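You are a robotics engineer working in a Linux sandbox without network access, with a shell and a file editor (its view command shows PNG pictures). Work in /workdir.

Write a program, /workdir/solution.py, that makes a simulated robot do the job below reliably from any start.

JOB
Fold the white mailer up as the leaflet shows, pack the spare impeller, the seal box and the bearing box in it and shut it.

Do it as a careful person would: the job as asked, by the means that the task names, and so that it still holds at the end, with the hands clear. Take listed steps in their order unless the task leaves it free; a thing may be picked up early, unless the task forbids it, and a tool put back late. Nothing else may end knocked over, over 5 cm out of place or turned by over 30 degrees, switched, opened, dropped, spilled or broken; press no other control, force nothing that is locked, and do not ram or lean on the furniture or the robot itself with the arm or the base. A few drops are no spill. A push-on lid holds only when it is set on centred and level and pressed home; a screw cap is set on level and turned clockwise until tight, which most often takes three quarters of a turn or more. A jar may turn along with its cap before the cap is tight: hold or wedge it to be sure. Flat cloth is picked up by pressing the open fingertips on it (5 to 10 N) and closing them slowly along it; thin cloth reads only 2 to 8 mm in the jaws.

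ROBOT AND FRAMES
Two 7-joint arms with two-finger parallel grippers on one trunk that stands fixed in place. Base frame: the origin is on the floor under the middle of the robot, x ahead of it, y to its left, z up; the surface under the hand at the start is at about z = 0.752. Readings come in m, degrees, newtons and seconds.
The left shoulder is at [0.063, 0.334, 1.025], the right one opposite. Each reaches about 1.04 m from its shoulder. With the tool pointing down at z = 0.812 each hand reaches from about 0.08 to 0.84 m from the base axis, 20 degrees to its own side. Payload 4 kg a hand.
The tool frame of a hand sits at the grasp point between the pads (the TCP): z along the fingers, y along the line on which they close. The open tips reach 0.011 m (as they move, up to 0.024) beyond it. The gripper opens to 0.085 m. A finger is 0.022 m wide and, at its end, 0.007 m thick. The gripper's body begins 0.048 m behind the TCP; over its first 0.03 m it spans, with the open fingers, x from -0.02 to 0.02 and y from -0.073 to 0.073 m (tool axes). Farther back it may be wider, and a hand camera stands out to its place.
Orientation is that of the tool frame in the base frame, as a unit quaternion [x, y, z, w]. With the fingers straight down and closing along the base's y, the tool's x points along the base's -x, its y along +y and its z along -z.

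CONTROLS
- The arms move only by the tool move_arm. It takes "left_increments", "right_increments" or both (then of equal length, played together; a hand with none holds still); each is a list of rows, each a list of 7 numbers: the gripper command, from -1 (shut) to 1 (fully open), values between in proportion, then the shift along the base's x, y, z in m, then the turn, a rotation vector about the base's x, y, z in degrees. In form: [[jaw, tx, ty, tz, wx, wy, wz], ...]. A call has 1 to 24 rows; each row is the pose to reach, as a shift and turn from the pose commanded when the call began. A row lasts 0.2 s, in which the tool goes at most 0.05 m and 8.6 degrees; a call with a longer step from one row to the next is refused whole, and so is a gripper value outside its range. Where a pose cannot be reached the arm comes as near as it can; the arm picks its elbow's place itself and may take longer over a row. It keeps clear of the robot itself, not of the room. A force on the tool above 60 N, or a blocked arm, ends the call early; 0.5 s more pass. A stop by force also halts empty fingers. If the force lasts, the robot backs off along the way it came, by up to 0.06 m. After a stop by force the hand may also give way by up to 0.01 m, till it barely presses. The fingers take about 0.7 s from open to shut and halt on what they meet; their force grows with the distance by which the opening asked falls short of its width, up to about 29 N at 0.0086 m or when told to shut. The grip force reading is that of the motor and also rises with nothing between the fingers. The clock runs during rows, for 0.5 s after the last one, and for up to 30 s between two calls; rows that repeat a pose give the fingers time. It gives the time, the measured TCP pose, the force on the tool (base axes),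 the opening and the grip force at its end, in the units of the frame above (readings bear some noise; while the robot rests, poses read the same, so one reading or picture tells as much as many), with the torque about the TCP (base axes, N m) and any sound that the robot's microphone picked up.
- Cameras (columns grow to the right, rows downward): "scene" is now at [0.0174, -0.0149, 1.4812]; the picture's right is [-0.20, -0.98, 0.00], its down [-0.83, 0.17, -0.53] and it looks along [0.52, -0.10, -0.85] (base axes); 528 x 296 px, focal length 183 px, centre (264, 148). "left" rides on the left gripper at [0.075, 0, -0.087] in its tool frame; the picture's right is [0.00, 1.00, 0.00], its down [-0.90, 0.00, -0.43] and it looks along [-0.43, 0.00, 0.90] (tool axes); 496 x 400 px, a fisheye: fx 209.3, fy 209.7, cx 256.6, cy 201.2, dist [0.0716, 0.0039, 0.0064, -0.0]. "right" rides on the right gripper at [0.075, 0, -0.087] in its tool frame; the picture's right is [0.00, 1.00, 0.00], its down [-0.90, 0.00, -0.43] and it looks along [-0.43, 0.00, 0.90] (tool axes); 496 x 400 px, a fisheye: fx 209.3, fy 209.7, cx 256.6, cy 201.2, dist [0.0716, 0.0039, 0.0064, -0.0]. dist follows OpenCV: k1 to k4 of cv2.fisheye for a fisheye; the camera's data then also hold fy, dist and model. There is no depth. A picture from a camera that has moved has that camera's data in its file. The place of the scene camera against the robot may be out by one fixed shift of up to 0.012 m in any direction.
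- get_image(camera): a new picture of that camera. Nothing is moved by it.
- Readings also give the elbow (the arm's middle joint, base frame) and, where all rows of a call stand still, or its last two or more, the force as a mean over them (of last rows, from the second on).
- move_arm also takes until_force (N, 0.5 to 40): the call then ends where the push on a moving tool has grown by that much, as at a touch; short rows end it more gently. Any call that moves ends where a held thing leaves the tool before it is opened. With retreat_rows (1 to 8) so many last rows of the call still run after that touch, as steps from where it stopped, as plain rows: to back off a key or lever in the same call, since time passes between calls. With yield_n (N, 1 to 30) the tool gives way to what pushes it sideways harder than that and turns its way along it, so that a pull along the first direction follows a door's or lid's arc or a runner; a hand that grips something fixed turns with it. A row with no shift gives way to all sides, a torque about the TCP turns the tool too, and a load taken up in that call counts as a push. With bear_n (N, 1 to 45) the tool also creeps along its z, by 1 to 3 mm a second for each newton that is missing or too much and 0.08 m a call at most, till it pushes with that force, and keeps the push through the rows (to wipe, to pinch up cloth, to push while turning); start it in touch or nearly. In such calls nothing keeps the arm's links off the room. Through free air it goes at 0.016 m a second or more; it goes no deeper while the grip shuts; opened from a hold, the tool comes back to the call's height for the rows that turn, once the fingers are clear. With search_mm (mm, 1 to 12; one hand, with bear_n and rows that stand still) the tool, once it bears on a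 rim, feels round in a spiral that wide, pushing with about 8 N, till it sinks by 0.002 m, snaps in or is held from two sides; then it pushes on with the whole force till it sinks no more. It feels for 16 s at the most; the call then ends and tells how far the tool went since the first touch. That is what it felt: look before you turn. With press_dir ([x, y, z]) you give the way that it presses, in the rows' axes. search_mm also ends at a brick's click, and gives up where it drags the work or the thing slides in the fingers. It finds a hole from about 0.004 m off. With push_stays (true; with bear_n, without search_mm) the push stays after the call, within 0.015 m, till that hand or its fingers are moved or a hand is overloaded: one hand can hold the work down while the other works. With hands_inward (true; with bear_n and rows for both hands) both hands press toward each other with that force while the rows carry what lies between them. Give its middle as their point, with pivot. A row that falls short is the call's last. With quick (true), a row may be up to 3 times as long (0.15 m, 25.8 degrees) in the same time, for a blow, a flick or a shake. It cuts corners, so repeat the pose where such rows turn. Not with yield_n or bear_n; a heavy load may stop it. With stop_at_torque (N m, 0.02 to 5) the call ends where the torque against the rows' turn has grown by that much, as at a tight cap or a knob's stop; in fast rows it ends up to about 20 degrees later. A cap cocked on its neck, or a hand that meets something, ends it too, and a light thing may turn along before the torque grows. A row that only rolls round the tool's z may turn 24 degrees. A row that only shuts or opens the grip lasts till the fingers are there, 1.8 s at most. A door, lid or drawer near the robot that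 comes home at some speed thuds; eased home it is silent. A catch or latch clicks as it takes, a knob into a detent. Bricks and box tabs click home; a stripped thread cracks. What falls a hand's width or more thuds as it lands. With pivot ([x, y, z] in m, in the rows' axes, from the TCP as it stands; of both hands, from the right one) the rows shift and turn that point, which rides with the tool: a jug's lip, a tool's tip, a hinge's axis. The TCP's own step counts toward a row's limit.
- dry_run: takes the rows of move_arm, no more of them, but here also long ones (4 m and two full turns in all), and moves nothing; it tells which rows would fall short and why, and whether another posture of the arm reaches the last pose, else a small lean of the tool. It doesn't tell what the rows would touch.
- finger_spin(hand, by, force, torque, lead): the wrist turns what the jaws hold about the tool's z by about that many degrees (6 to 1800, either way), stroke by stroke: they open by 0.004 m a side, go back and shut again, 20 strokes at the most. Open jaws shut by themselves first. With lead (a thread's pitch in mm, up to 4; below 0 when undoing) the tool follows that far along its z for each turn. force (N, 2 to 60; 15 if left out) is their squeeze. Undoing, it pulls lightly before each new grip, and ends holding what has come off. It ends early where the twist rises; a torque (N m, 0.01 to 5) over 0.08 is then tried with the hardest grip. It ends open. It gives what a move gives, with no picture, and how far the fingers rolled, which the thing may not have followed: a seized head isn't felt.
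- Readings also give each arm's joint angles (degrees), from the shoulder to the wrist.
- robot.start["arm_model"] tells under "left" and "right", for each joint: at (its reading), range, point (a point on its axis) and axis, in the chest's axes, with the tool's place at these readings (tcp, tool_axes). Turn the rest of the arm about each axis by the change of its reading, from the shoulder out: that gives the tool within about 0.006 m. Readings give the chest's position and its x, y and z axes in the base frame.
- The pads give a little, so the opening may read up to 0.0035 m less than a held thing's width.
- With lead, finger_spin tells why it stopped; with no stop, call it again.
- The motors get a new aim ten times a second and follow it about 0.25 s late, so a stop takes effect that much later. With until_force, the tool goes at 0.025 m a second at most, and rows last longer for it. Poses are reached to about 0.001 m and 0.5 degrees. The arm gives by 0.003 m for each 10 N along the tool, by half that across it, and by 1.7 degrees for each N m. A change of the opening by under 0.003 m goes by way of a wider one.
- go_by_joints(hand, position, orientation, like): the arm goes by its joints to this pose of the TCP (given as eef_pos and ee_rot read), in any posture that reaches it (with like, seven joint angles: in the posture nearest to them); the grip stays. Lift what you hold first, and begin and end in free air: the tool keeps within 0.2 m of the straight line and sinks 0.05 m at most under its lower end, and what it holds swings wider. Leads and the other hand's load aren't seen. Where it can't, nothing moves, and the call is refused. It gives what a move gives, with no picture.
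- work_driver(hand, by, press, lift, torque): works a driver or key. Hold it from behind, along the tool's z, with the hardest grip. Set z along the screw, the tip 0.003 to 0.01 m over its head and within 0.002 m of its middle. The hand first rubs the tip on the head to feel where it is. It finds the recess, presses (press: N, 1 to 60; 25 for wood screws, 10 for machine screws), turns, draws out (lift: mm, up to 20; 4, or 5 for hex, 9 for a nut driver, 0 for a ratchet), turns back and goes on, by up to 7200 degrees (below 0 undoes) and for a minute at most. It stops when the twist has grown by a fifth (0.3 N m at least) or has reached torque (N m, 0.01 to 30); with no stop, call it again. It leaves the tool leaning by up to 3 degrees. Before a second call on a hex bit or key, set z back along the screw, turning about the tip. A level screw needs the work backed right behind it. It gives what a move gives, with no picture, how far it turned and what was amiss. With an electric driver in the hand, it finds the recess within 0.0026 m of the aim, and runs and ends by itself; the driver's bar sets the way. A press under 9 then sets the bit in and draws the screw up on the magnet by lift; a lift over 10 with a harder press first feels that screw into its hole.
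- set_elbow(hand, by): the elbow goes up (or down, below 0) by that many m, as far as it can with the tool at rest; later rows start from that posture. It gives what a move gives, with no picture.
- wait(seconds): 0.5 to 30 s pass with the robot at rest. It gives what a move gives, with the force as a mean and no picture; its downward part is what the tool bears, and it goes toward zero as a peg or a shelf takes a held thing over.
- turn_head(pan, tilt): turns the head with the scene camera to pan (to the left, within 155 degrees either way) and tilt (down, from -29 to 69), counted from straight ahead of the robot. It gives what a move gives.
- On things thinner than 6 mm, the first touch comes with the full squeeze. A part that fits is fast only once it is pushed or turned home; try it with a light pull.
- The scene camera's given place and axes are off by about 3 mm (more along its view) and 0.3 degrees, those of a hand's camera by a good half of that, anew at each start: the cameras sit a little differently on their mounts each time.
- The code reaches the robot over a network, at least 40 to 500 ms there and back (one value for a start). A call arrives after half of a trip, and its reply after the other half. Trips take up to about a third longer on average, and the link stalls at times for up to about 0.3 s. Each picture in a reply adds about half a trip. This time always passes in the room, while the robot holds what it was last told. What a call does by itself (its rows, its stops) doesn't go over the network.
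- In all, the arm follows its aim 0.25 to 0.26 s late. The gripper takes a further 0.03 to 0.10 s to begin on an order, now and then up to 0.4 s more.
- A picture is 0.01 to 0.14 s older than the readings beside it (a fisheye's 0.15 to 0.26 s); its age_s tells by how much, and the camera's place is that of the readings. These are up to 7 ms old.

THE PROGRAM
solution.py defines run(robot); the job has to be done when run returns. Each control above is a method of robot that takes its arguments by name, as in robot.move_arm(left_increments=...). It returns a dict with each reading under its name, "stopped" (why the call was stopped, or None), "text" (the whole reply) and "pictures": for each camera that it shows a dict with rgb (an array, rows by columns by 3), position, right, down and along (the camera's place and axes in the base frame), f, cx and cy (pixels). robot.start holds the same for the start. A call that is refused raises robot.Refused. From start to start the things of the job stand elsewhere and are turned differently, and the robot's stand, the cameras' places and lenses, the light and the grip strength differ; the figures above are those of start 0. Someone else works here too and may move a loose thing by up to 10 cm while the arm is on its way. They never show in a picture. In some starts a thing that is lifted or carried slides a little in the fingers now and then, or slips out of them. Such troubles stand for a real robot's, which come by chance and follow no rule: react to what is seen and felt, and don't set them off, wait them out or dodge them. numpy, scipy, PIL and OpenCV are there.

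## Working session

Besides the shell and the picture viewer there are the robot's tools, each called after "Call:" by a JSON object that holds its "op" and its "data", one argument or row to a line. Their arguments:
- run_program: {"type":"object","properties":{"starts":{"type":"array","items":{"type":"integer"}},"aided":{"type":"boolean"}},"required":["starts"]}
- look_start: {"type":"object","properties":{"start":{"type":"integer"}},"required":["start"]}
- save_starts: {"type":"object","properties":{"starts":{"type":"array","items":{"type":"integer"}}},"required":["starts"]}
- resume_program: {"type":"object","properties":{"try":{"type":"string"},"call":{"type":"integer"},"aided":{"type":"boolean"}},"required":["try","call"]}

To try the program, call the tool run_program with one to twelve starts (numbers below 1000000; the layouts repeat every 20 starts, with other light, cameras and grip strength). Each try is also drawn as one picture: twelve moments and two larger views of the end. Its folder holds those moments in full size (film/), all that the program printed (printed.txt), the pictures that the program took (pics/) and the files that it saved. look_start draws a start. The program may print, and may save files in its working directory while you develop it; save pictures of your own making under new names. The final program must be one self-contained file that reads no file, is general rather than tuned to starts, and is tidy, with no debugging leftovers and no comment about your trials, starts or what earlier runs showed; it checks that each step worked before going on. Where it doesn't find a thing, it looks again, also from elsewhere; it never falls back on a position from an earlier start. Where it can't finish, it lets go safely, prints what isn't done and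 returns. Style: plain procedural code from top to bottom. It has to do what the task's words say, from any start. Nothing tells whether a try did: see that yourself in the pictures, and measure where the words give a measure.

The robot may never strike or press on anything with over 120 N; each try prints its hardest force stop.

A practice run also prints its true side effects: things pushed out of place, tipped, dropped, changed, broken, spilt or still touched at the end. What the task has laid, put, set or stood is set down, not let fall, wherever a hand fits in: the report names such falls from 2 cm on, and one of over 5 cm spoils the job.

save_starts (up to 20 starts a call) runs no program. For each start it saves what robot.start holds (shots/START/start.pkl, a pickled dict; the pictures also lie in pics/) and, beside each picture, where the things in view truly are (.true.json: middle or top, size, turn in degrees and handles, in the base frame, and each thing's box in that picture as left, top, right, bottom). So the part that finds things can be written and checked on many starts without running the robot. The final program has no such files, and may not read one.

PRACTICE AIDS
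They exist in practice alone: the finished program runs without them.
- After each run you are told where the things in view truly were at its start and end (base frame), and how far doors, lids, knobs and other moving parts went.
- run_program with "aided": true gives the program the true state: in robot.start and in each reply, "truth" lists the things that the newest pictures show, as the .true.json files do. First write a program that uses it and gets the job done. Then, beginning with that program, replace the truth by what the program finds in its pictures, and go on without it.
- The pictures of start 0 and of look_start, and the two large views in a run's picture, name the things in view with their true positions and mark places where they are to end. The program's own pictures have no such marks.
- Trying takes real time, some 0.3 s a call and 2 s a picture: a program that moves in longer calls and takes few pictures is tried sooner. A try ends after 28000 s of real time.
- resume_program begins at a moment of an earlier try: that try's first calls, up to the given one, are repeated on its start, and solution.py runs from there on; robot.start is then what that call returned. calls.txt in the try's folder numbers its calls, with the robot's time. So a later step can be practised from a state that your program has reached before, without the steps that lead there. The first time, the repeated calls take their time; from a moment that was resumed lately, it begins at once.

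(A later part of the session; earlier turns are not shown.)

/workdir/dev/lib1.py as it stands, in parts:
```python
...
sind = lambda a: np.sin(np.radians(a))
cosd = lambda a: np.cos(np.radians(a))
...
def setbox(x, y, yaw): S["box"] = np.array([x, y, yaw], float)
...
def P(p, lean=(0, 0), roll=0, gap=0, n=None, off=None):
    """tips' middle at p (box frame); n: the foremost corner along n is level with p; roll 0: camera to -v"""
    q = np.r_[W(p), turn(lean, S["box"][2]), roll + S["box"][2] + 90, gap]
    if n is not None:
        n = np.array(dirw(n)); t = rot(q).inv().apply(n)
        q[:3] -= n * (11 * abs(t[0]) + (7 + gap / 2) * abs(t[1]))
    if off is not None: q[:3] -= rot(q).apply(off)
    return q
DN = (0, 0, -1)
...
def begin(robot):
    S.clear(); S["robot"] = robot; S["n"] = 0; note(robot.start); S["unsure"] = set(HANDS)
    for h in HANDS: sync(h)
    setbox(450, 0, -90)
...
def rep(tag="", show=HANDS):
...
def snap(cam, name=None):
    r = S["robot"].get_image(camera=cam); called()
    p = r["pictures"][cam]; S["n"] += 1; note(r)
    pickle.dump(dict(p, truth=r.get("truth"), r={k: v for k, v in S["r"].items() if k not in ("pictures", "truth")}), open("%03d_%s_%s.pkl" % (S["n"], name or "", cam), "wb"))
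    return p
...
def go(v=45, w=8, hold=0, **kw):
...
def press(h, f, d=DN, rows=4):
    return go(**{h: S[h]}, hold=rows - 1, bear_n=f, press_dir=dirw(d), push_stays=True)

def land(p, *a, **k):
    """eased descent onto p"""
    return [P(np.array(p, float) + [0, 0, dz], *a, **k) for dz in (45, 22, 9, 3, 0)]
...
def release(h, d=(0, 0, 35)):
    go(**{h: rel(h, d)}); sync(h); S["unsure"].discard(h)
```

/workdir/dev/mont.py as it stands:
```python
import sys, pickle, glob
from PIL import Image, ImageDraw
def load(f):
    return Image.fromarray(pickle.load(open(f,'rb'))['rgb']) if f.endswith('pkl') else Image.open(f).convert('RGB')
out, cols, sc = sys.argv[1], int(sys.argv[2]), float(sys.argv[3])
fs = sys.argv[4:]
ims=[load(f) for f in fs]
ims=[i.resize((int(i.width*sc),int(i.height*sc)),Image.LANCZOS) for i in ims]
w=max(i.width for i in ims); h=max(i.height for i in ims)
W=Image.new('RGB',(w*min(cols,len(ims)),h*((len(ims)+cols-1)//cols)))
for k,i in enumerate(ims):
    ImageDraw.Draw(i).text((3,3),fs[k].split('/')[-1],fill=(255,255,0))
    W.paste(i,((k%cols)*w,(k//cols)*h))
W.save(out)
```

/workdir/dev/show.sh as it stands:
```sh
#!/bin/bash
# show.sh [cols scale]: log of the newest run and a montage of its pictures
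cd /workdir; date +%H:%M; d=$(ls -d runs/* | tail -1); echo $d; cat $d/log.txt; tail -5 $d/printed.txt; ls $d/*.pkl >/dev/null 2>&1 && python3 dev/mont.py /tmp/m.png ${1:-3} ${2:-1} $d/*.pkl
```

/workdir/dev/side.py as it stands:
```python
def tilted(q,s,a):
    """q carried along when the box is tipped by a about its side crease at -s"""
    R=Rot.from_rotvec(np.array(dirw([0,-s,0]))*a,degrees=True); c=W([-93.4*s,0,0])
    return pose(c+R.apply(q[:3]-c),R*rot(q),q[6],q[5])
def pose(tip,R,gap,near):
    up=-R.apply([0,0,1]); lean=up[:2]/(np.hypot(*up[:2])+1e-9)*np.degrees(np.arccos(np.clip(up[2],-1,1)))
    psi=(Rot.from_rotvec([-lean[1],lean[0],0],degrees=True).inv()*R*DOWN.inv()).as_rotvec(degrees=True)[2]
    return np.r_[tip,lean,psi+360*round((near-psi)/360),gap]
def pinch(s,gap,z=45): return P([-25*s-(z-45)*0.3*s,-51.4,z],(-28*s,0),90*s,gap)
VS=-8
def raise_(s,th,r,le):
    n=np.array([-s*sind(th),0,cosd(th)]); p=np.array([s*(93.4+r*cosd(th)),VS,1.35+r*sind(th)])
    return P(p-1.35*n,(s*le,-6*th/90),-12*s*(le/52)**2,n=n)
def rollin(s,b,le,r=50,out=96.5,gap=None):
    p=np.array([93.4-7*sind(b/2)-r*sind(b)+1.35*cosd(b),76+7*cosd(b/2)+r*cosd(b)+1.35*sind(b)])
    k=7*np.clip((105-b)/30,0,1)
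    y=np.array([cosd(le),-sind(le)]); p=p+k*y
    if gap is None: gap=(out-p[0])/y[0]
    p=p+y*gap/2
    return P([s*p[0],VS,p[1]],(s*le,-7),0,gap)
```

View /tmp/m.png

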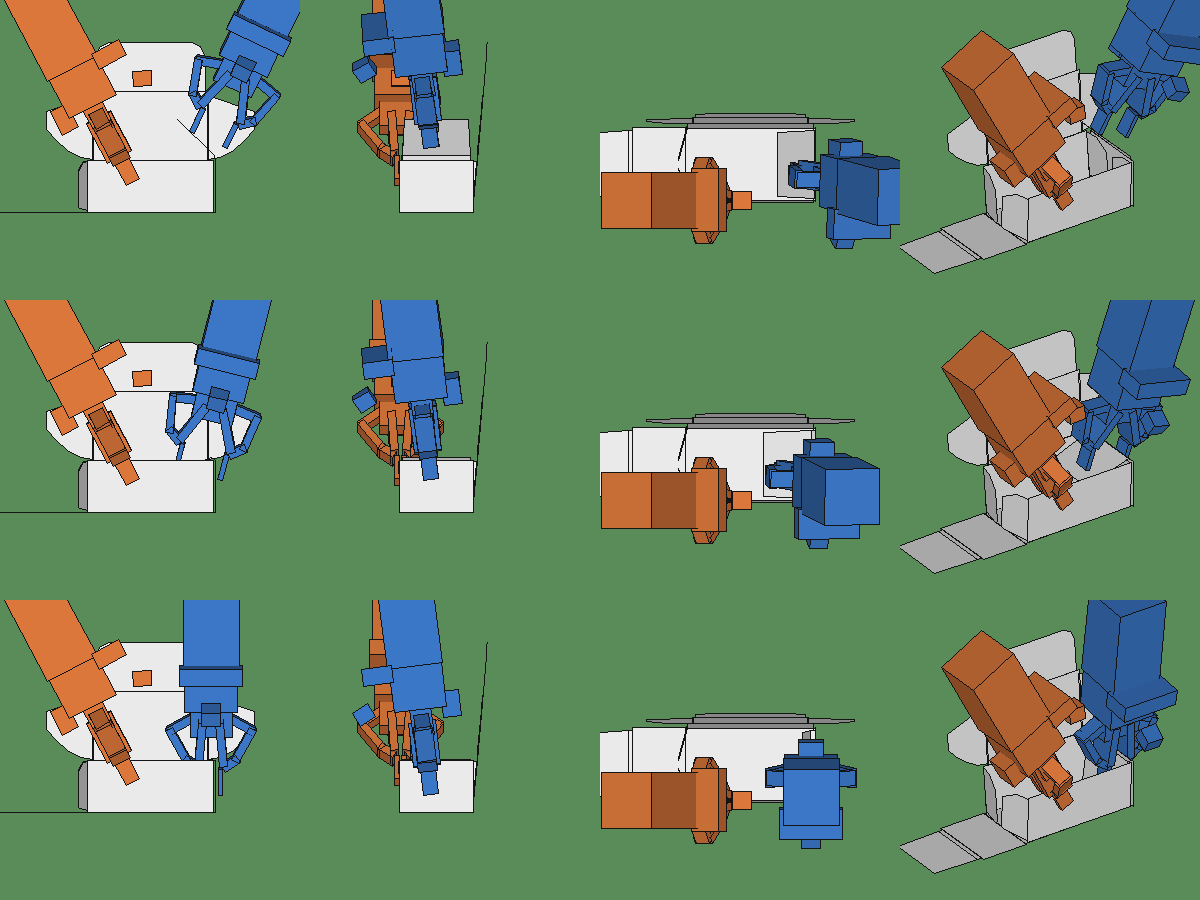

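```bash
cd /workdir; cat dev/side.py >> dev/lib1.py; cat >> dev/lib1.py <<'EOF'
def ear(s,e,ph,r=33,z=17,le=54):
    n=np.array([-s*sind(ph),-e*cosd(ph),0])
    k=np.clip((ph-90)/50,0,1)*(e>0)
    return P(np.array([s*(90+r*cosd(ph)),e*(51.4-r*sind(ph)),z])-1.35*n,(s*le,-5*k),-10*s,n=n)
def ears(s):
    hp,hh=("right","left")[::s]
    H=(-8*s,-8)
    go(**{hh:[P([-90*s,-25,170],(-20*s,-10)),P([-10*s,-12,120],H),*land([0,-5,6],H,n=DN)], hp:[P([230*s,60,120],(40*s,0),-10*s),P([190*s,90,40],(54*s,0),-10*s)]})
    press(hh,20); rep("press")
    for e in(1,-1):
        go(**{hp:[P([180*s,92*e,25],(54*s,0),-10*s),P([125*s,92*e,18],(54*s,0),-10*s)]+[ear(s,e,a) for a in list(range(-30,91,15))+list(range(100,141,10))]},hold=8); rep("140")
        go(**{hp:[ear(s,e,a) for a in range(125,44,-20)]+[P([175*s,25*e,25],(54*s,0),-10*s)]}); rep("out")
    go(**{hp:[P([220*s,-25,120],(30*s,0),-10*s)]})
    release(hh); go(**{hh:[P([-10*s,-12,120],H),P([-130*s,-25,170],(-20*s,-10))]}); rep("off")
def side(s):
    hp,hh=("right","left")[::s]; LE=(52*s,0); RO=-12*s
    go(**{hh:[P([-90*s,-60,170],(-25*s,0),60*s,30),pinch(s,45,130),pinch(s,45,70),pinch(s,45)],hp:[P([240*s,-20,150],(30*s,0),RO),P([300*s,VS,70],LE,RO),P([290*s,VS,25],LE,RO)]})
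    go(**{hh:pinch(s,0)},hold=3); rep("pinch")
    go(**{hh:tilted(pinch(s,0),s,10)},w=4); rep("tilt"); snap("scene")
    go(**{hp:[P([245*s,VS,16],LE,RO),P([222*s,VS,16],LE,RO)]},v=25)
    go(**{hh:pinch(s,0),hp:P([222*s,VS,35],LE,RO)},w=4); rep("under")
    go(**{hp:[raise_(s,*a) for a in((30,130,52),(45,130,50),(60,130,45),(70,130,40),(80,130,35),(90,130,30))]},v=30); rep("90")
    for b,le,g in((20,28,15),(45,25,45),(70,20,62),(90,18,None),(110,14,None),(135,8,None),(155,3,None),(170,0,None)):
        go(**{hp:rollin(s,b,le,gap=g)},v=15); rep("b%d"%b)
        if b in(90,170): snap("scene")
    go(**{hp:P([90*s,VS,26],(0,-7),0,0)},hold=4); rep("squeeze"); snap(hp)
    go(**{hp:P([90*s,VS,26],(0,-7),0,30)},hold=3); rep("open"); snap(hp)
    go(**{hp:[P([90*s,VS-8,110],(0,-7),0,30),P([170*s,-40,170],(15*s,-7),0,0)]})
    go(**{hh:pinch(s,30)},hold=2); go(**{hh:[pinch(s,30,130),P([-150*s,-60,170],(-25*s,0),30*s,0)]}); rep("done"); snap("scene")
EOF
cat > dev/e11.py <<'EOF'
def main(robot):
    begin(robot); setbox(453,-1,-91)
    ears(-1); side(-1); side(1)
EOF
cat dev/lib1.py dev/e11.py > solution.py; sed -n 76,80p runs/025_start14/calls.txt
```

```text
76 160.0 s move_arm
77 160.9 s move_arm
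78 162.9 s move_arm
79 163.0 s get_image
80 166.3 s move_arm
```

Call:
{"op": "resume_program", "data": {
  "try": "025_start14",
  "call": 78,
  "aided": true
}}

```text
start 14: the program ran to its end; ended at 256 s after 61 calls; force stops 0; side effects: none; picture: runs/026_start14/film.png
truly, at the start (base frame, m): white mailer middle [0.436, -0.028, 0.753], turned -81.0 degrees; spare impeller middle [0.352, 0.368, 0.76], turned 37.0 degrees; white mailer inside top [0.44, -0.027, 0.755], turned -81.0 degrees; seal box middle [0.596, -0.29, 0.76], turned -121.0 degrees; bearing box middle [0.35, -0.283, 0.76], turned 121.0 degrees; white mailer right inner wall middle [0.469, -0.237, 0.753], turned to 0.0 degrees (shut 90.0, open 0.0); white mailer right wall top middle [0.463, -0.197, 0.753], turned to 0.0 degrees (shut 90.0, open 0.0); white mailer right outer wall middle [0.457, -0.157, 0.753], turned to -0.0 degrees (shut 90.0, open 0.0); white mailer right back ear middle [0.54, -0.125, 0.753], turned to 0.0 degrees (shut 90.0, open 0.0); white mailer left wall top middle [0.409, 0.142, 0.753], turned to 0.0 degrees (shut 90.0, open 0.0); white mailer left inner wall middle [0.403, 0.181, 0.753], turned to 0.0 degrees (shut 90.0, open 0.0); white mailer left outer wall middle [0.416, 0.102, 0.753], turned to -0.0 degrees (shut 90.0, open 0.0); white mailer right front ear middle [0.367, -0.153, 0.753], turned to -0.0 degrees (shut 90.0, open 0.0); white mailer left back ear middle [0.505, 0.097, 0.753], turned to 0.0 degrees (shut 90.0, open 0.0); white mailer right lid wing middle [0.626, -0.109, 0.753], turned to 0.0 degrees (shut 90.0, open 0.0); white mailer left front ear middle [0.332, 0.07, 0.753], turned to -0.0 degrees (shut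 90.0, open 0.0)
truly, at the end (base frame, m): white mailer middle [0.455, 0.0, 0.753], turned -91.0 degrees; spare impeller middle [0.352, 0.368, 0.76], turned 37.0 degrees; white mailer inside top [0.459, 0.0, 0.755], turned -91.0 degrees; seal box middle [0.596, -0.29, 0.76], turned -121.0 degrees; bearing box middle [0.35, -0.283, 0.76], turned 121.0 degrees; white mailer left inner wall middle [0.457, 0.115, 0.836], turned to 58.8 degrees (shut 90.0, open 0.0); white mailer right inner wall middle [0.452, -0.11, 0.835], turned to 61.9 degrees (shut 90.0, open 0.0); white mailer right wall top middle [0.452, -0.142, 0.814], turned to 40.1 degrees (shut 90.0, open 0.0); white mailer left wall top middle [0.457, 0.145, 0.812], turned to 40.3 degrees (shut 90.0, open 0.0); white mailer right lid wing middle [0.542, -0.111, 0.871], turned to 0.0 degrees (shut 90.0, open 0.0); white mailer left front ear middle [0.426, 0.093, 0.791], turned to 83.0 degrees (shut 90.0, open 0.0); white mailer left lid wing middle [0.546, 0.108, 0.871], turned to 0.6 degrees (shut 90.0, open 0.0); white mailer right front ear middle [0.422, -0.092, 0.791], turned to 83.5 degrees (shut 90.0, open 0.0); white mailer left outer wall middle [0.457, 0.119, 0.781], turned to 46.9 degrees (shut 90.0, open 0.0); white mailer right outer wall middle [0.452, -0.118, 0.782], turned to 49.5 degrees (shut 90.0, open 0.0); white mailer right back ear middle [0.494, -0.096, 0.795], turned to 75.3 degrees (shut 90.0, open 0.0)
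truly, parts that move: white mailer right inner wall turns from 90 (shut) to 0 (open) degrees: 0 at the start, 0 to 112.1 on the way, 61.9 at the end; white mailer right wall top turns from 90 (shut) to 0 (open) degrees: 0 at the start, 0 to 74.4 on the way, 40.1 at the end; white mailer right outer wall turns from 90 (shut) to 0 (open) degrees: -0 at the start, -0 to 90.3 on the way, 49.5 at the end; white mailer right back ear turns from 90 (shut) to 0 (open) degrees: 0 at the start, -10.8 to 133.1 on the way, 75.3 at the end; white mailer left wall top turns from 90 (shut) to 0 (open) degrees: 0 at the start, 0 to 77.6 on the way, 40.3 at the end; white mailer left inner wall turns from 90 (shut) to 0 (open) degrees: 0 at the start, 0 to 111 on the way, 58.8 at the end; white mailer left outer wall turns from 90 (shut) to 0 (open) degrees: -0 at the start, -0 to 90.3 on the way, 46.9 at the end; white mailer right front ear turns from 90 (shut) to 0 (open) degrees: -0 at the start, -15.4 to 137.1 on the way, 83.5 at the end
```

```bash
cd /workdir; bash dev/show.sh
```

```text
17:49
runs/026_start14
press   L(-189,89,38)F(-0,-1,0) R(-0,-5,4)F(5,-3,20) | (-0,0,1) y-91 t0 bw=81 fw=84 lbe=-11 lfe=-15 llw=1 lwt=1 lid=1 rbe=75 rfe=76 #2
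140     L(-74,22,18)F(-1,-1,1) R(0,-4,4)F(5,-2,21) | (-0,1,1) y-92 t0 bw=86 fw=84 lbe=129 lfe=-15 llw=1 lwt=1 rbe=75 rfe=76 #4
out     L(-175,26,25)F(0,0,-0) R(0,-4,4)F(5,-2,20) | (-0,1,1) y-92 t0 bw=84 fw=84 lbe=71 lfe=-15 llw=1 lwt=1 rbe=75 rfe=76 #5
140     L(-73,-20,17)F(-1,1,1) R(-0,-4,4)F(4,-2,20) | (-0,1,1) y-92 t0 bw=84 fw=87 lbe=71 lfe=137 llw=1 lwt=1 rbe=75 rfe=76 #7
out     L(-177,-25,25)F(-0,0,-0) R(-0,-4,4)F(5,-1,19) | (-0,1,1) y-92 t0 bw=84 fw=83 lbe=71 lfe=76 lwt=1 rbe=75 rfe=76 #8
off     L(-221,-24,119)F(0,0,-0) R(129,-25,171)F(1,-1,0) | (-0,1,1) y-92 t0 lbe=71 lfe=76 llw=1 lwt=1 rbe=75 rfe=76 tf=1 #11
pinch   L(-290,-7,26)F(1,-0,-0) R(26,-51,46)F(0,1,-2)g2.9 | (-0,1,2) y-91 t0 bw=83 fw=90 lfe=76 lwt=1 rbe=75 rfe=76 #13
tilt    L(-290,-7,26)F(1,-0,-0) R(34,-51,57)F(-1,0,1)g2.9 | (2,0,17) y-91 t10 bw=82 fw=90 lfe=76 lwt=1 rbe=75 rfe=76 row=9 #14
under   L(-223,-6,35)F(1,-0,-1) R(25,-52,46)F(1,1,1)g2.9 | (-0,0,2) y-91 t0 bw=82 fw=90 lbe=71 lfe=76 liw=9 low=14 lwt=10 rbe=75 rfe=76 #17
90      L(-102,-8,132)F(-1,-0,0) R(24,-51,46)F(0,0,-0)g2.9 | (-1,1,2) y-91 t0 bw=74 fw=90 lbe=86 lfe=89 liw=6 llw=1 low=81 lwt=13 rbe=75 rfe=76 #18
b20     L(-90,-7,124)F(-1,-1,0)g14.7 R(25,-51,46)F(2,-1,1)g2.9 | (-1,-0,2) y-91 t0 bw=74 fw=90 lbe=90 lfe=90 liw=6 llw=1 low=90 lwt=13 rbe=75 rfe=76 #19
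b45     L(-84,-7,107)F(-0,1,1)g45.0 R(25,-51,46)F(1,-0,-0)g2.9 | (-1,-0,2) y-91 t0 bw=74 fw=90 lbe=90 lfe=90 liw=13 llw=1 low=90 lwt=30 rbe=75 rfe=76 #20
b70     L(-79,-7,88)F(0,-1,1)g63.2 R(25,-51,46)F(1,-0,0)g2.9 | (-1,-0,2) y-91 t0 bw=74 fw=90 lbe=90 lfe=90 liw=15 llw=1 low=90 lwt=54 rbe=75 rfe=76 #21
b90     L(-70,-7,73)F(0,1,1)g55.9 R(25,-51,46)F(1,-1,1)g2.9 | (-1,-0,2) y-91 t0 bw=74 fw=90 lbe=89 lfe=89 liw=26 llw=1 low=88 lwt=66 rbe=75 rfe=76 #22
b110    L(-70,-7,59)F(-0,1,2)g57.8 R(25,-51,46)F(0,-0,0)g2.9 | (-1,1,1) y-91 t0 bw=74 fw=90 lbe=89 lfe=89 liw=37 llw=1 low=89 lwt=71 rbe=75 rfe=76 #24
b135    L(-74,-7,42)F(-0,1,1)g47.3 R(25,-51,46)F(0,1,-1)g2.9 | (-1,-0,2) y-91 t0 bw=74 fw=90 lbe=89 lfe=89 liw=56 llw=1 low=88 lwt=78 rbe=75 rfe=76 #25
b155    L(-81,-7,34)F(1,-1,1)g32.5 R(24,-51,46)F(-1,-0,1)g2.9 | (-1,1,1) y-91 t0 bw=74 fw=90 lbe=89 lfe=89 liw=78 llw=1 low=89 lwt=75 rbe=75 rfe=76 #26
b170    L(-87,-7,29)F(1,0,1)g23.6 R(24,-51,46)F(-1,1,0)g2.9 | (-1,1,2) y-91 t0 bw=73 fw=90 lbe=89 lfe=89 liw=94 llw=1 low=89 lwt=72 rbe=75 rfe=76 #27
squeeze L(-91,-7,28)F(0,-1,4)g9.3 R(25,-51,46)F(0,-0,-1)g2.9 | (-1,-0,2) y-91 t0 bw=73 fw=90 lbe=90 lfe=90 liw=111 llw=1 low=90 lwt=69 rbe=75 rfe=76 #29
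open    L(-91,-7,27)F(1,0,-0)g30.4 R(24,-51,46)F(-1,0,0)g2.9 | (-1,-0,2) y-91 t0 bw=73 fw=90 lbe=89 lfe=89 liw=102 llw=1 low=89 lwt=65 rbe=75 rfe=76 #31
done    L(-171,-38,171)F(-0,1,-1) R(150,-60,170)F(0,0,-1) | (-1,1,1) y-91 t0 lbe=72 lfe=84 liw=59 llw=1 low=49 lwt=40 rbe=75 rfe=76 #35
pinch   L(-25,-50,46)F(0,-1,0)g3.4 R(290,-8,26)F(0,1,-1) | (-1,2,2) y-91 t1 bw=73 fw=89 lbe=72 lfe=85 liw=59 low=48 lwt=40 rfe=76 #38
tilt    L(-35,-50,57)F(-0,1,0)g2.7 R(290,-8,26)F(-0,-0,0) | (-3,2,18) y-91 t10 bw=73 fw=89 lbe=71 lfe=85 liw=59 low=47 lwt=40 rfe=76 #39
under   L(-26,-50,46)F(-0,0,1)g2.7 R(222,-8,36)F(0,0,-1) | (-2,2,2) y-91 t0 bw=73 fw=90 lbe=71 lfe=85 liw=59 low=47 lwt=40 rfe=76 riw=8 row=15 rwt=9 #42
90      L(-26,-50,45)F(-1,0,-0)g2.7 R(102,-8,133)F(0,0,-0) | (-2,2,2) y-91 t0 fw=90 lbe=71 lfe=86 liw=59 low=47 lwt=40 rfe=89 riw=6 row=84 rwt=7 #43
b20     L(-25,-50,45)F(-0,1,0)g2.7 R(90,-8,125)F(1,0,0)g14.8 | (-1,2,2) y-91 t0 fw=90 lbe=71 lfe=86 liw=59 low=47 rbe=90 rfe=90 riw=8 row=90 rwt=9 #44
b45     L(-26,-51,45)F(-2,-0,-0)g2.7 R(83,-8,108)F(1,1,1)g44.9 | (-1,2,2) y-91 t0 fw=90 lbe=71 lfe=86 liw=59 low=47 rbe=90 rfe=90 riw=14 row=90 rwt=28 #45
b70     L(-25,-50,45)F(-1,-0,-0)g2.7 R(78,-8,88)F(0,-2,1)g62.4 | (-1,2,2) y-91 t0 fw=90 lbe=71 lfe=86 liw=59 low=47 rbe=90 rfe=90 riw=13 row=90 rwt=55 #46
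b90     L(-26,-50,45)F(-0,-1,0)g2.7 R(68,-8,74)F(-1,-0,2)g58.7 | (-1,2,1) y-91 t0 fw=90 lbe=71 lfe=86 liw=59 low=47 rbe=90 rfe=90 riw=18 row=90 rwt=69 #47
b110    L(-26,-50,45)F(0,-0,-0)g2.7 R(68,-8,58)F(0,-0,2)g58.0 | (-1,2,2) y-91 t0 bw=73 fw=90 lbe=71 lfe=86 liw=59 low=47 rbe=90 rfe=90 riw=37 row=90 rwt=71 #49
b135    L(-25,-50,45)F(1,1,-0)g2.7 R(74,-7,41)F(-1,0,1)g46.7 | (-1,2,2) y-91 t0 bw=72 fw=90 lbe=71 lfe=85 liw=59 low=47 rbe=90 rfe=90 riw=64 row=90 rwt=71 #50
b155    L(-25,-50,45)F(1,0,1)g2.7 R(80,-8,33)F(-1,0,-0)g35.7 | (-1,2,2) y-91 t0 bw=72 fw=90 lbe=71 lfe=85 liw=59 low=47 rbe=89 rfe=89 riw=83 row=88 rwt=70 #51
b170    L(-25,-50,45)F(-0,-1,-0)g2.7 R(86,-8,28)F(-1,0,0)g20.0 | (-1,2,2) y-91 t0 bw=72 fw=90 lbe=71 lfe=86 liw=59 low=47 rbe=89 rfe=89 riw=96 row=89 rwt=74 #52
squeeze L(-26,-50,45)F(0,-0,-1)g2.7 R(89,-8,28)F(-1,0,4)g9.3 | (-1,2,1) y-91 t0 bw=72 fw=90 lbe=71 lfe=86 liw=59 low=47 rbe=90 rfe=90 riw=112 row=90 rwt=68 #54
open    L(-25,-50,45)F(-0,0,0)g2.7 R(90,-8,27)F(-2,-1,0)g30.6 | (-1,2,2) y-91 t0 bw=72 fw=90 lbe=71 lfe=86 liw=59 low=47 rbe=89 rfe=89 riw=103 row=89 rwt=66 #56
done    L(-151,-59,171)F(-1,0,0) R(169,-39,171)F(-1,1,0) | (-1,2,1) y-91 t0 lfe=83 liw=59 low=47 lwt=40 rbe=75 rfe=84 riw=62 row=50 rwt=40 #60
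```

```bash
cd /workdir; cat > dev/e12.py <<'EOF'
def main(robot):
    begin(robot); setbox(453,-1,-91); s=-1; hp="left"
    go(**{hp:P([90*s,VS,26],(0,-7),0,7)},hold=4); rep("squeeze")
    for z in (24,22,19,16,13,10):
        go(**{hp:P([90*s,VS,z],(0,-7),0,7)},hold=1); rep("z%d"%z)
    snap("left"); snap("right")
    go(**{hp:P([90*s,VS,14],(0,-7),0,30)},hold=3); rep("open"); snap(hp)
EOF
cat dev/lib1.py dev/e12.py > solution.py
```

```text
(no output)
```

Call:
{"op": "resume_program", "data": {
  "try": "026_start14",
  "call": 105,
  "aided": true
}}

```text
start 14: the program ran to its end; ended at 222 s after 11 calls; force stops 0; side effects: kit mailer front is still touched; kit mailer left inner is still touched; picture: runs/027_start14/film.png
truly, at the start (base frame, m): white mailer middle [0.436, -0.028, 0.753], turned -81.0 degrees; spare impeller middle [0.352, 0.368, 0.76], turned 37.0 degrees; white mailer inside top [0.44, -0.027, 0.755], turned -81.0 degrees; seal box middle [0.596, -0.29, 0.76], turned -121.0 degrees; bearing box middle [0.35, -0.283, 0.76], turned 121.0 degrees; white mailer right inner wall middle [0.469, -0.237, 0.753], turned to 0.0 degrees (shut 90.0, open 0.0); white mailer right wall top middle [0.463, -0.197, 0.753], turned to 0.0 degrees (shut 90.0, open 0.0); white mailer right outer wall middle [0.457, -0.157, 0.753], turned to -0.0 degrees (shut 90.0, open 0.0); white mailer right back ear middle [0.54, -0.125, 0.753], turned to 0.0 degrees (shut 90.0, open 0.0); white mailer left wall top middle [0.409, 0.142, 0.753], turned to 0.0 degrees (shut 90.0, open 0.0); white mailer left inner wall middle [0.403, 0.181, 0.753], turned to 0.0 degrees (shut 90.0, open 0.0); white mailer left outer wall middle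 [0.416, 0.102, 0.753], turned to -0.0 degrees (shut 90.0, open 0.0); white mailer right front ear middle [0.367, -0.153, 0.753], turned to -0.0 degrees (shut 90.0, open 0.0); white mailer left back ear middle [0.505, 0.097, 0.753], turned to 0.0 degrees (shut 90.0, open 0.0); white mailer right lid wing middle [0.626, -0.109, 0.753], turned to 0.0 degrees (shut 90.0, open 0.0); white mailer left front ear middle [0.332, 0.07, 0.753], turned to -0.0 degrees (shut 90.0, open 0.0)
truly, at the end (base frame, m): white mailer middle [0.454, 0.0, 0.754], turned -91.0 degrees; spare impeller middle [0.352, 0.368, 0.76], turned 37.0 degrees; white mailer inside top [0.458, 0.0, 0.755], turned -91.0 degrees; seal box middle [0.596, -0.29, 0.76], turned -121.0 degrees; bearing box middle [0.35, -0.283, 0.76], turned 121.0 degrees; white mailer left outer wall middle [0.456, 0.093, 0.791], turned to 90.0 degrees (shut 90.0, open 0.0); white mailer left inner wall middle [0.455, 0.081, 0.797], turned to 116.3 degrees (shut 90.0, open 0.0); white mailer left front ear middle [0.427, 0.091, 0.79], turned to 89.5 degrees (shut 90.0, open 0.0); white mailer left wall top middle [0.456, 0.09, 0.831], turned to 52.7 degrees (shut 90.0, open 0.0); white mailer front wall middle [0.402, 0.001, 0.791], turned to 89.6 degrees (shut 90.0, open 0.0); white mailer left back ear middle [0.493, 0.089, 0.794], turned to 89.5 degrees (shut 90.0, open 0.0); white mailer right front ear middle [0.423, -0.095, 0.79], turned to 76.1 degrees (shut 90.0, open 0.0); white mailer right back ear middle [0.491, -0.096, 0.794], turned to 75.2 degrees (shut 90.0, open 0.0); white mailer back wall middle [0.514, -0.001, 0.79], turned to 76.3 degrees (shut 90.0, open 0.0); white mailer right outer wall middle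 [0.452, -0.131, 0.754], turned to 0.4 degrees (shut 90.0, open 0.0); white mailer left lid wing middle [0.536, 0.108, 0.874], turned to 0.8 degrees (shut 90.0, open 0.0)
truly, parts that move: white mailer right inner wall turns from 90 (shut) to 0 (open) degrees: 0 at the start, 0 to 0.1 on the way, 0.1 at the end; white mailer right wall top turns from 90 (shut) to 0 (open) degrees: 0 at the start, 0 to 0.4 on the way, 0.4 at the end; white mailer right outer wall turns from 90 (shut) to 0 (open) degrees: -0 at the start, -0 to 9.2 on the way, 0.4 at the end; white mailer right back ear turns from 90 (shut) to 0 (open) degrees: 0 at the start, 0 to 75.3 on the way, 75.2 at the end; white mailer left wall top turns from 90 (shut) to 0 (open) degrees: 0 at the start, 0 to 76.7 on the way, 52.7 at the end; white mailer left inner wall turns from 90 (shut) to 0 (open) degrees: 0 at the start, 0 to 120 on the way, 116.3 at the end; white mailer left outer wall turns from 90 (shut) to 0 (open) degrees: -0 at the start, -0 to 90.3 on the way, 90 at the end; white mailer right front ear turns from 90 (shut) to 0 (open) degrees: -0 at the start, -0 to 76.3 on the way, 76.1 at the end
```

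```bash
cd /workdir; bash dev/show.sh
```

```text
17:52
runs/027_start14
squeeze L(-90,-6,31)F(-2,-0,10)g10.2 R(24,-51,44)F(1,0,-1)g2.7 | (-0,1,2) y-91 t0 bw=76 fw=90 lbe=90 lfe=90 liw=113 llw=1 low=90 lwt=66 rbe=75 rfe=76 #1
z24     L(-90,-6,31)F(-3,1,14)g10.2 R(24,-51,44)F(1,0,-0)g2.7 | (-0,1,2) y-91 t0 bw=76 fw=90 lbe=90 lfe=90 liw=114 llw=1 low=90 lwt=65 rbe=75 rfe=76 #2
z22     L(-90,-7,29)F(-3,1,13)g9.2 R(24,-51,45)F(0,1,-0)g2.7 | (-0,1,2) y-91 t0 bw=76 fw=90 lbe=90 lfe=90 liw=119 llw=1 low=90 lwt=61 rbe=75 rfe=76 #3
z19     L(-90,-7,26)F(-2,-1,13)g9.2 R(24,-51,45)F(0,1,0)g2.7 | (-0,1,2) y-91 t0 bw=76 fw=90 lbe=90 lfe=90 liw=120 llw=1 low=90 lwt=60 rbe=75 rfe=76 #4
z16     L(-90,-7,22)F(-2,1,14)g9.2 R(24,-51,45)F(1,0,1)g2.7 | (-0,1,2) y-91 t0 bw=76 fw=90 lbe=90 lfe=90 liw=120 llw=1 low=90 lwt=60 rbe=75 rfe=76 #5
z13     L(-90,-7,19)F(-2,-1,13)g9.2 R(24,-51,45)F(0,-0,-0)g2.7 | (-0,1,2) y-91 t0 bw=76 fw=90 lbe=90 lfe=90 liw=120 llw=1 low=90 lwt=60 rbe=75 rfe=76 #6
z10     L(-90,-7,16)F(-2,-0,12)g9.2 R(24,-51,45)F(1,0,-1)g2.7 | (-0,1,2) y-91 t0 bw=76 fw=90 lbe=90 lfe=90 liw=120 llw=1 low=90 lwt=60 rbe=75 rfe=76 #7
open    L(-89,-8,14)F(1,-0,-0)g29.7 R(24,-51,45)F(-2,1,0)g2.7 | (-1,1,2) y-91 t0 bw=76 fw=90 lbe=90 lfe=90 liw=116 llw=1 low=90 lwt=53 rbe=75 rfe=76 #10
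```

View /tmp/m.png

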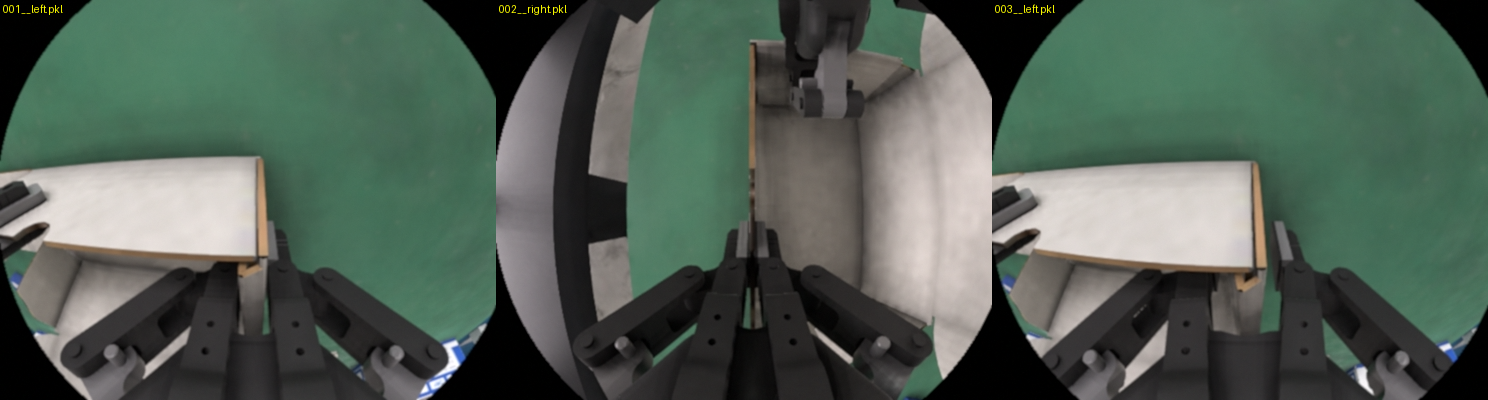

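```bash
cd /workdir; python3 - <<'EOF'
s=open('dev/lib1.py').read()
s=s.replace("(s*le,-5*k),-10*s,n=n)","(s*le,-10*k),-10*s,n=n)").replace("list(range(100,141,10))]},hold=8); rep(\"140\")","list(np.linspace(100,163+3*e,7))]},hold=12); rep(\"160\")").replace("range(125,44,-20)","range(145,64,-20)").replace("P([175*s,25*e,25]","P([175*s,20*e,25]")
s=s.replace("""    go(**{hp:P([90*s,VS,26],(0,-7),0,0)},hold=4); rep("squeeze"); snap(hp)
""","""    go(**{hp:P([90*s,VS,26],(0,-7),0,10)},hold=3); rep("g10")
    go(**{hp:P([90*s,VS,26],(0,-7),0,7)},hold=3); rep("g7")
    go(**{hp:P([90*s,VS,18],(0,-7),0,7)},v=3); rep("down"); snap(hp)
""").replace("""go(**{hp:P([90*s,VS,26],(0,-7),0,30)},hold=3); rep("open"); snap(hp)""","""go(**{hp:P([90*s,VS,22],(0,-7),0,30)},hold=3); rep("open")""")
open('dev/lib1.py','w').write(s)
EOF
cat > dev/e11.py <<'EOF'
def main(robot):
    begin(robot); setbox(453,-1,-91)
    ears(1); ears(-1); side(-1)
EOF
cat dev/lib1.py dev/e11.py > solution.py
```

```text
(no output)
```

Call:
{"op": "resume_program", "data": {
  "try": "024_start14",
  "call": 61,
  "aided": true
}}

```text
start 14: the program ran to its end; ended at 224 s after 48 calls; force stops 0; side effects: none; picture: runs/028_start14/film.png
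truly, at the start (base frame, m): white mailer middle [0.436, -0.028, 0.753], turned -81.0 degrees; spare impeller middle [0.352, 0.368, 0.76], turned 37.0 degrees; white mailer inside top [0.44, -0.027, 0.755], turned -81.0 degrees; seal box middle [0.596, -0.29, 0.76], turned -121.0 degrees; bearing box middle [0.35, -0.283, 0.76], turned 121.0 degrees; white mailer right inner wall middle [0.469, -0.237, 0.753], turned to 0.0 degrees (shut 90.0, open 0.0); white mailer right wall top middle [0.463, -0.197, 0.753], turned to 0.0 degrees (shut 90.0, open 0.0); white mailer right outer wall middle [0.457, -0.157, 0.753], turned to -0.0 degrees (shut 90.0, open 0.0); white mailer right back ear middle [0.54, -0.125, 0.753], turned to 0.0 degrees (shut 90.0, open 0.0); white mailer left wall top middle [0.409, 0.142, 0.753], turned to 0.0 degrees (shut 90.0, open 0.0); white mailer left inner wall middle [0.403, 0.181, 0.753], turned to 0.0 degrees (shut 90.0, open 0.0); white mailer left outer wall middle [0.416, 0.102, 0.753], turned to -0.0 degrees (shut 90.0, open 0.0); white mailer right front ear middle [0.367, -0.153, 0.753], turned to -0.0 degrees (shut 90.0, open 0.0); white mailer left back ear middle [0.505, 0.097, 0.753], turned to 0.0 degrees (shut 90.0, open 0.0); white mailer right lid wing middle [0.626, -0.109, 0.753], turned to 0.0 degrees (shut 90.0, open 0.0); white mailer left front ear middle [0.332, 0.07, 0.753], turned to -0.0 degrees (shut 90.0, open 0.0)
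truly, at the end (base frame, m): white mailer middle [0.454, -0.002, 0.753], turned -91.0 degrees; spare impeller middle [0.352, 0.368, 0.76], turned 37.0 degrees; white mailer inside top [0.458, -0.002, 0.755], turned -91.0 degrees; seal box middle [0.596, -0.29, 0.76], turned -121.0 degrees; bearing box middle [0.35, -0.283, 0.76], turned 121.0 degrees; white mailer left inner wall middle [0.456, 0.105, 0.833], turned to 68.2 degrees (shut 90.0, open 0.0); white mailer left wall top middle [0.457, 0.139, 0.815], turned to 37.0 degrees (shut 90.0, open 0.0); white mailer left lid wing middle [0.537, 0.106, 0.874], turned to -0.9 degrees (shut 90.0, open 0.0); white mailer right lid wing middle [0.532, -0.113, 0.874], turned to 0.0 degrees (shut 90.0, open 0.0); white mailer right front ear middle [0.423, -0.092, 0.79], turned to 87.7 degrees (shut 90.0, open 0.0); white mailer left front ear middle [0.426, 0.089, 0.79], turned to 88.8 degrees (shut 90.0, open 0.0); white mailer left outer wall middle [0.456, 0.115, 0.783], turned to 51.0 degrees (shut 90.0, open 0.0); white mailer right back ear middle [0.49, -0.093, 0.794], turned to 88.0 degrees (shut 90.0, open 0.0); white mailer left back ear middle [0.493, 0.089, 0.794], turned to 85.8 degrees (shut 90.0, open 0.0); white mailer right wall top middle [0.45, -0.173, 0.754], turned to 0.7 degrees (shut 90.0, open 0.0); white mailer right outer wall middle [0.451, -0.133, 0.754], turned to 0.1 degrees (shut 90.0, open 0.0)
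truly, parts that move: white mailer right inner wall turns from 90 (shut) to 0 (open) degrees: 0 at the start, 0 to 0.1 on the way, 0.1 at the end; white mailer right wall top turns from 90 (shut) to 0 (open) degrees: 0 at the start, 0 to 0.8 on the way, 0.7 at the end; white mailer right outer wall turns from 90 (shut) to 0 (open) degrees: -0 at the start, -0 to 8.8 on the way, 0.1 at the end; white mailer right back ear turns from 90 (shut) to 0 (open) degrees: 0 at the start, -10.8 to 156 on the way, 88 at the end; white mailer left wall top turns from 90 (shut) to 0 (open) degrees: 0 at the start, 0 to 74.2 on the way, 37 at the end; white mailer left inner wall turns from 90 (shut) to 0 (open) degrees: 0 at the start, 0 to 119.8 on the way, 68.2 at the end; white mailer left outer wall turns from 90 (shut) to 0 (open) degrees: -0 at the start, -0 to 90.3 on the way, 51 at the end; white mailer right front ear turns from 90 (shut) to 0 (open) degrees: -0 at the start, -15.4 to 155.5 on the way, 87.7 at the end
```

```bash
cd /workdir; bash dev/show.sh
```

```text
17:55
runs/028_start14
press   L(1,-5,4)F(-5,-4,18) R(190,89,40)F(-0,0,-0) | (-0,0,1) y-91 t0 bw=87 fw=80 lbe=-11 lfe=-15 lid=1 rbe=-11 rfe=-15 #2
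160     L(1,-5,4)F(-5,-4,20) R(61,30,17)F(-0,-1,0) | (-0,0,1) y-91 t0 bw=76 fw=80 lbe=-11 lfe=-15 lid=1 rbe=156 rfe=-15 #4
out     L(1,-5,4)F(-5,-4,20) R(176,20,25)F(1,0,0) | (-0,0,1) y-91 t0 bw=76 fw=80 lbe=-11 lfe=-15 lid=1 rbe=88 rfe=-15 #5
160     L(1,-5,4)F(-5,-3,20) R(64,-29,17)F(1,1,1) | (-0,0,1) y-91 t0 bw=76 fw=82 lbe=-11 lfe=-15 lid=1 rbe=88 rfe=156 #7
out     L(1,-5,4)F(-4,-3,19) R(176,-20,24)F(0,-0,0) | (-0,0,1) y-91 t0 bw=76 fw=81 lbe=-11 lfe=-15 lid=1 rbe=88 rfe=88 #8
off     L(-129,-25,171)F(1,-0,1) R(220,-25,119)F(0,-0,0) | (-0,0,1) y-91 t0 lbe=-11 lfe=-15 llw=1 lid=1 rbe=88 rfe=88 tf=1 #11
press   L(-190,90,41)F(0,0,-0) R(0,-5,4)F(6,-3,20) | (-0,0,1) y-91 t0 bw=76 fw=81 lbe=-11 lfe=-15 llw=1 lwt=1 rbe=88 rfe=88 #13
160     L(-61,31,18)F(-1,-0,1) R(1,-5,4)F(6,-2,20) | (-0,1,1) y-92 t0 bw=76 fw=81 lbe=153 lfe=-15 llw=-1 lwt=1 lid=-1 rbe=88 rfe=88 #15
out     L(-175,20,26)F(1,-1,0) R(1,-5,4)F(6,-2,20) | (-0,1,1) y-92 t0 bw=76 fw=81 lbe=86 lfe=-15 lwt=1 lid=-1 rbe=88 rfe=88 #16
160     L(-62,-28,18)F(-1,1,1) R(0,-5,4)F(5,-1,19) | (-0,1,1) y-92 t0 bw=76 fw=80 lbe=86 lfe=157 lwt=1 lid=-1 rbe=88 rfe=88 #18
out     L(-175,-20,26)F(0,0,1) R(0,-5,4)F(5,-2,20) | (-0,1,1) y-92 t0 bw=76 fw=80 lbe=86 lfe=89 lwt=1 lid=-1 rbe=88 rfe=88 #19
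off     L(-218,-24,121)F(-0,-0,-0) R(129,-25,170)F(-1,-1,-0) | (-0,1,1) y-92 t0 lbe=86 lfe=89 llw=-1 lwt=1 lid=-1 rbe=88 rfe=88 tf=1 #22
pinch   L(-290,-7,26)F(-0,-0,-0) R(24,-51,45)F(1,-1,-0)g3.6 | (-0,0,2) y-91 t1 bw=76 fw=89 lbe=86 lfe=89 lwt=1 lid=-1 rbe=88 rfe=88 #24
tilt    L(-289,-7,26)F(1,0,0) R(34,-51,56)F(-0,0,1)g2.9 | (3,1,18) y-91 t10 bw=76 fw=90 lbe=86 lfe=89 lwt=1 lid=-1 rbe=88 rfe=88 row=9 rwt=1 #25
under   L(-222,-7,36)F(-1,0,-1) R(25,-51,45)F(1,-0,0)g2.9 | (1,1,2) y-91 t1 bw=76 fw=89 lbe=86 lfe=89 liw=8 low=16 lwt=8 lid=-1 rbe=88 rfe=88 #28
90      L(-101,-8,132)F(0,-0,-0) R(25,-51,45)F(1,1,-0)g2.9 | (1,1,2) y-91 t1 bw=76 fw=90 lbe=88 lfe=89 liw=5 llw=-1 low=85 lwt=6 rbe=88 rfe=88 #29
b20     L(-89,-7,125)F(-1,1,-0)g14.8 R(25,-51,45)F(1,-0,-0)g2.9 | (1,1,2) y-91 t0 bw=76 fw=90 lbe=90 lfe=90 liw=8 llw=-1 low=90 lwt=10 rbe=88 rfe=88 #30
b45     L(-83,-8,108)F(0,0,2)g45.0 R(25,-51,44)F(2,-0,-0)g2.9 | (1,1,2) y-91 t0 bw=76 fw=90 lbe=90 lfe=90 liw=13 llw=-1 low=90 lwt=29 rbe=88 rfe=88 #31
b70     L(-78,-8,88)F(1,1,2)g62.9 R(25,-51,44)F(1,0,-2)g2.9 | (1,1,2) y-91 t0 bw=76 fw=90 lbe=90 lfe=90 liw=15 llw=-1 low=90 lwt=54 rbe=88 rfe=88 #32
b90     L(-69,-8,73)F(-1,-0,2)g58.5 R(25,-51,44)F(1,-0,-0)g2.9 | (1,1,2) y-91 t0 bw=76 fw=90 lbe=90 lfe=90 liw=34 llw=-1 low=90 lwt=57 lid=-1 rbe=88 rfe=88 #33
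b110    L(-68,-8,58)F(1,0,1)g58.5 R(25,-51,44)F(-0,-0,-2)g2.9 | (1,1,2) y-91 t0 bw=76 fw=90 lbe=93 lfe=90 liw=42 llw=-1 low=90 lwt=66 rbe=88 rfe=88 #35
b135    L(-74,-8,42)F(0,-1,2)g46.6 R(24,-51,44)F(0,0,-1)g2.9 | (1,1,2) y-91 t0 bw=76 fw=90 lbe=91 lfe=89 liw=60 llw=-1 low=89 lwt=74 rbe=88 rfe=88 #36
b155    L(-80,-8,33)F(1,1,2)g32.6 R(24,-51,44)F(-1,0,-2)g2.9 | (1,1,2) y-91 t0 bw=76 fw=90 lbe=89 lfe=89 liw=83 llw=-1 low=89 lwt=71 rbe=88 rfe=88 #37
b170    L(-85,-8,29)F(1,-1,2)g18.9 R(24,-51,44)F(-2,0,-1)g2.9 | (1,1,2) y-91 t0 bw=76 fw=90 lbe=89 lfe=89 liw=100 llw=-1 low=89 lwt=68 rbe=88 rfe=88 #38
g10     L(-89,-8,28)F(3,-0,3)g11.8 R(24,-51,44)F(-1,0,-1)g2.9 | (-0,1,2) y-91 t0 bw=76 fw=90 lbe=90 lfe=90 liw=112 llw=-1 low=90 lwt=65 rbe=88 rfe=88 #40
g7      L(-90,-7,28)F(1,0,3)g9.4 R(24,-51,44)F(-2,0,-1)g2.9 | (-0,1,2) y-91 t0 bw=76 fw=90 lbe=90 lfe=90 liw=118 llw=-1 low=90 lwt=61 rbe=88 rfe=88 #41
down    L(-90,-7,22)F(-0,1,10)g9.4 R(24,-51,44)F(-1,-0,-1)g2.9 | (-0,1,2) y-91 t0 bw=76 fw=90 lbe=90 lfe=90 liw=120 llw=-1 low=90 lwt=60 rbe=88 rfe=88 #42
open    L(-90,-7,23)F(1,1,-1)g30.0 R(24,-51,44)F(-1,-1,1)g2.9 | (1,1,2) y-91 t0 bw=77 fw=90 lbe=90 lfe=90 liw=115 llw=-1 low=90 lwt=54 rbe=88 rfe=88 #44
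done    L(-170,-39,171)F(0,1,1) R(150,-60,170)F(-0,-0,-0) | (1,1,1) y-91 t0 lbe=86 lfe=89 liw=68 llw=-1 low=51 lwt=37 rbe=88 rfe=88 rwt=1 #47
```

```bash
cd /workdir; python3 - <<'EOF'
s=open('dev/lib1.py').read()
s=s.replace("""    go(**{hh:tilted(pinch(s,0),s,10)},w=4); rep("tilt"); snap("scene")
""","""    B=lambda u,v: P([u*s,v,105],(50*s,10),-10*s,n=(0,-1,0))
    go(**{hp:[B(220,60),B(170,110),B(110,105),B(105,60)]}); go(**{hp:B(105,43)},v=6); rep("pushbw")
    go(**{hp:[B(105,70),B(220,75),P([300*s,VS,70],LE,RO),P([290*s,VS,25],LE,RO)]}); rep("back")
    go(**{hh:tilted(pinch(s,0),s,10)},w=4); rep("tilt")
""").replace(""",hp:[P([240*s,-20,150],(30*s,0),RO),P([300*s,VS,70],LE,RO),P([290*s,VS,25],LE,RO)]})""",""",hp:[P([240*s,-20,150],(30*s,0),RO)]})""")
s=s.replace("""        if b in(90,170): snap("scene")
""","")
open('dev/lib1.py','w').write(s)
EOF
cat > dev/e11.py <<'EOF'
def main(robot):
    begin(robot); setbox(453,-1,-91)
    side(-1)
EOF
cat dev/lib1.py dev/e11.py > solution.py
```

```text
(no output)
```

Call:
{"op": "resume_program", "data": {
  "try": "028_start14",
  "call": 83,
  "aided": true
}}

```text
start 14: the program ran to its end; ended at 228 s after 26 calls; force stops 0; side effects: none; picture: runs/029_start14/film.png
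truly, at the start (base frame, m): white mailer middle [0.436, -0.028, 0.753], turned -81.0 degrees; spare impeller middle [0.352, 0.368, 0.76], turned 37.0 degrees; white mailer inside top [0.44, -0.027, 0.755], turned -81.0 degrees; seal box middle [0.596, -0.29, 0.76], turned -121.0 degrees; bearing box middle [0.35, -0.283, 0.76], turned 121.0 degrees; white mailer right inner wall middle [0.469, -0.237, 0.753], turned to 0.0 degrees (shut 90.0, open 0.0); white mailer right wall top middle [0.463, -0.197, 0.753], turned to 0.0 degrees (shut 90.0, open 0.0); white mailer right outer wall middle [0.457, -0.157, 0.753], turned to -0.0 degrees (shut 90.0, open 0.0); white mailer right back ear middle [0.54, -0.125, 0.753], turned to 0.0 degrees (shut 90.0, open 0.0); white mailer left wall top middle [0.409, 0.142, 0.753], turned to 0.0 degrees (shut 90.0, open 0.0); white mailer left inner wall middle [0.403, 0.181, 0.753], turned to 0.0 degrees (shut 90.0, open 0.0); white mailer left outer wall middle [0.416, 0.102, 0.753], turned to -0.0 degrees (shut 90.0, open 0.0); white mailer right front ear middle [0.367, -0.153, 0.753], turned to -0.0 degrees (shut 90.0, open 0.0); white mailer left back ear middle [0.505, 0.097, 0.753], turned to 0.0 degrees (shut 90.0, open 0.0); white mailer right lid wing middle [0.626, -0.109, 0.753], turned to 0.0 degrees (shut 90.0, open 0.0); white mailer left front ear middle [0.332, 0.07, 0.753], turned to -0.0 degrees (shut 90.0, open 0.0)
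truly, at the end (base frame, m): white mailer middle [0.454, -0.001, 0.753], turned -91.0 degrees; spare impeller middle [0.352, 0.368, 0.76], turned 37.0 degrees; white mailer inside top [0.458, -0.001, 0.755], turned -91.0 degrees; seal box middle [0.596, -0.29, 0.76], turned -121.0 degrees; bearing box middle [0.35, -0.283, 0.76], turned 121.0 degrees; white mailer left inner wall middle [0.456, 0.108, 0.836], turned to 46.6 degrees (shut 90.0, open 0.0); white mailer left wall top middle [0.456, 0.14, 0.814], turned to 52.1 degrees (shut 90.0, open 0.0); white mailer left lid wing middle [0.519, 0.107, 0.877], turned to 1.3 degrees (shut 90.0, open 0.0); white mailer right lid wing middle [0.516, -0.112, 0.877], turned to 0.0 degrees (shut 90.0, open 0.0); white mailer right front ear middle [0.423, -0.091, 0.79], turned to 87.3 degrees (shut 90.0, open 0.0); white mailer left front ear middle [0.426, 0.09, 0.79], turned to 88.8 degrees (shut 90.0, open 0.0); white mailer left outer wall middle [0.456, 0.117, 0.782], turned to 49.5 degrees (shut 90.0, open 0.0); white mailer right back ear middle [0.485, -0.092, 0.792], turned to 87.9 degrees (shut 90.0, open 0.0); white mailer left back ear middle [0.488, 0.09, 0.792], turned to 86.1 degrees (shut 90.0, open 0.0); white mailer right wall top middle [0.45, -0.173, 0.754], turned to 0.6 degrees (shut 90.0, open 0.0); white mailer right outer wall middle [0.451, -0.132, 0.754], turned to 0.2 degrees (shut 90.0, open 0.0)
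truly, parts that move: white mailer right inner wall turns from 90 (shut) to 0 (open) degrees: 0 at the start, 0 to 0.1 on the way, 0.1 at the end; white mailer right wall top turns from 90 (shut) to 0 (open) degrees: 0 at the start, 0 to 0.8 on the way, 0.6 at the end; white mailer right outer wall turns from 90 (shut) to 0 (open) degrees: -0 at the start, -0 to 9.5 on the way, 0.2 at the end; white mailer right back ear turns from 90 (shut) to 0 (open) degrees: 0 at the start, -10.8 to 156 on the way, 87.9 at the end; white mailer left wall top turns from 90 (shut) to 0 (open) degrees: 0 at the start, 0 to 93.4 on the way, 52.1 at the end; white mailer left inner wall turns from 90 (shut) to 0 (open) degrees: 0 at the start, 0 to 82.9 on the way, 46.6 at the end; white mailer left outer wall turns from 90 (shut) to 0 (open) degrees: -0 at the start, -0 to 90.3 on the way, 49.5 at the end; white mailer right front ear turns from 90 (shut) to 0 (open) degrees: -0 at the start, -15.4 to 154.9 on the way, 87.3 at the end
```

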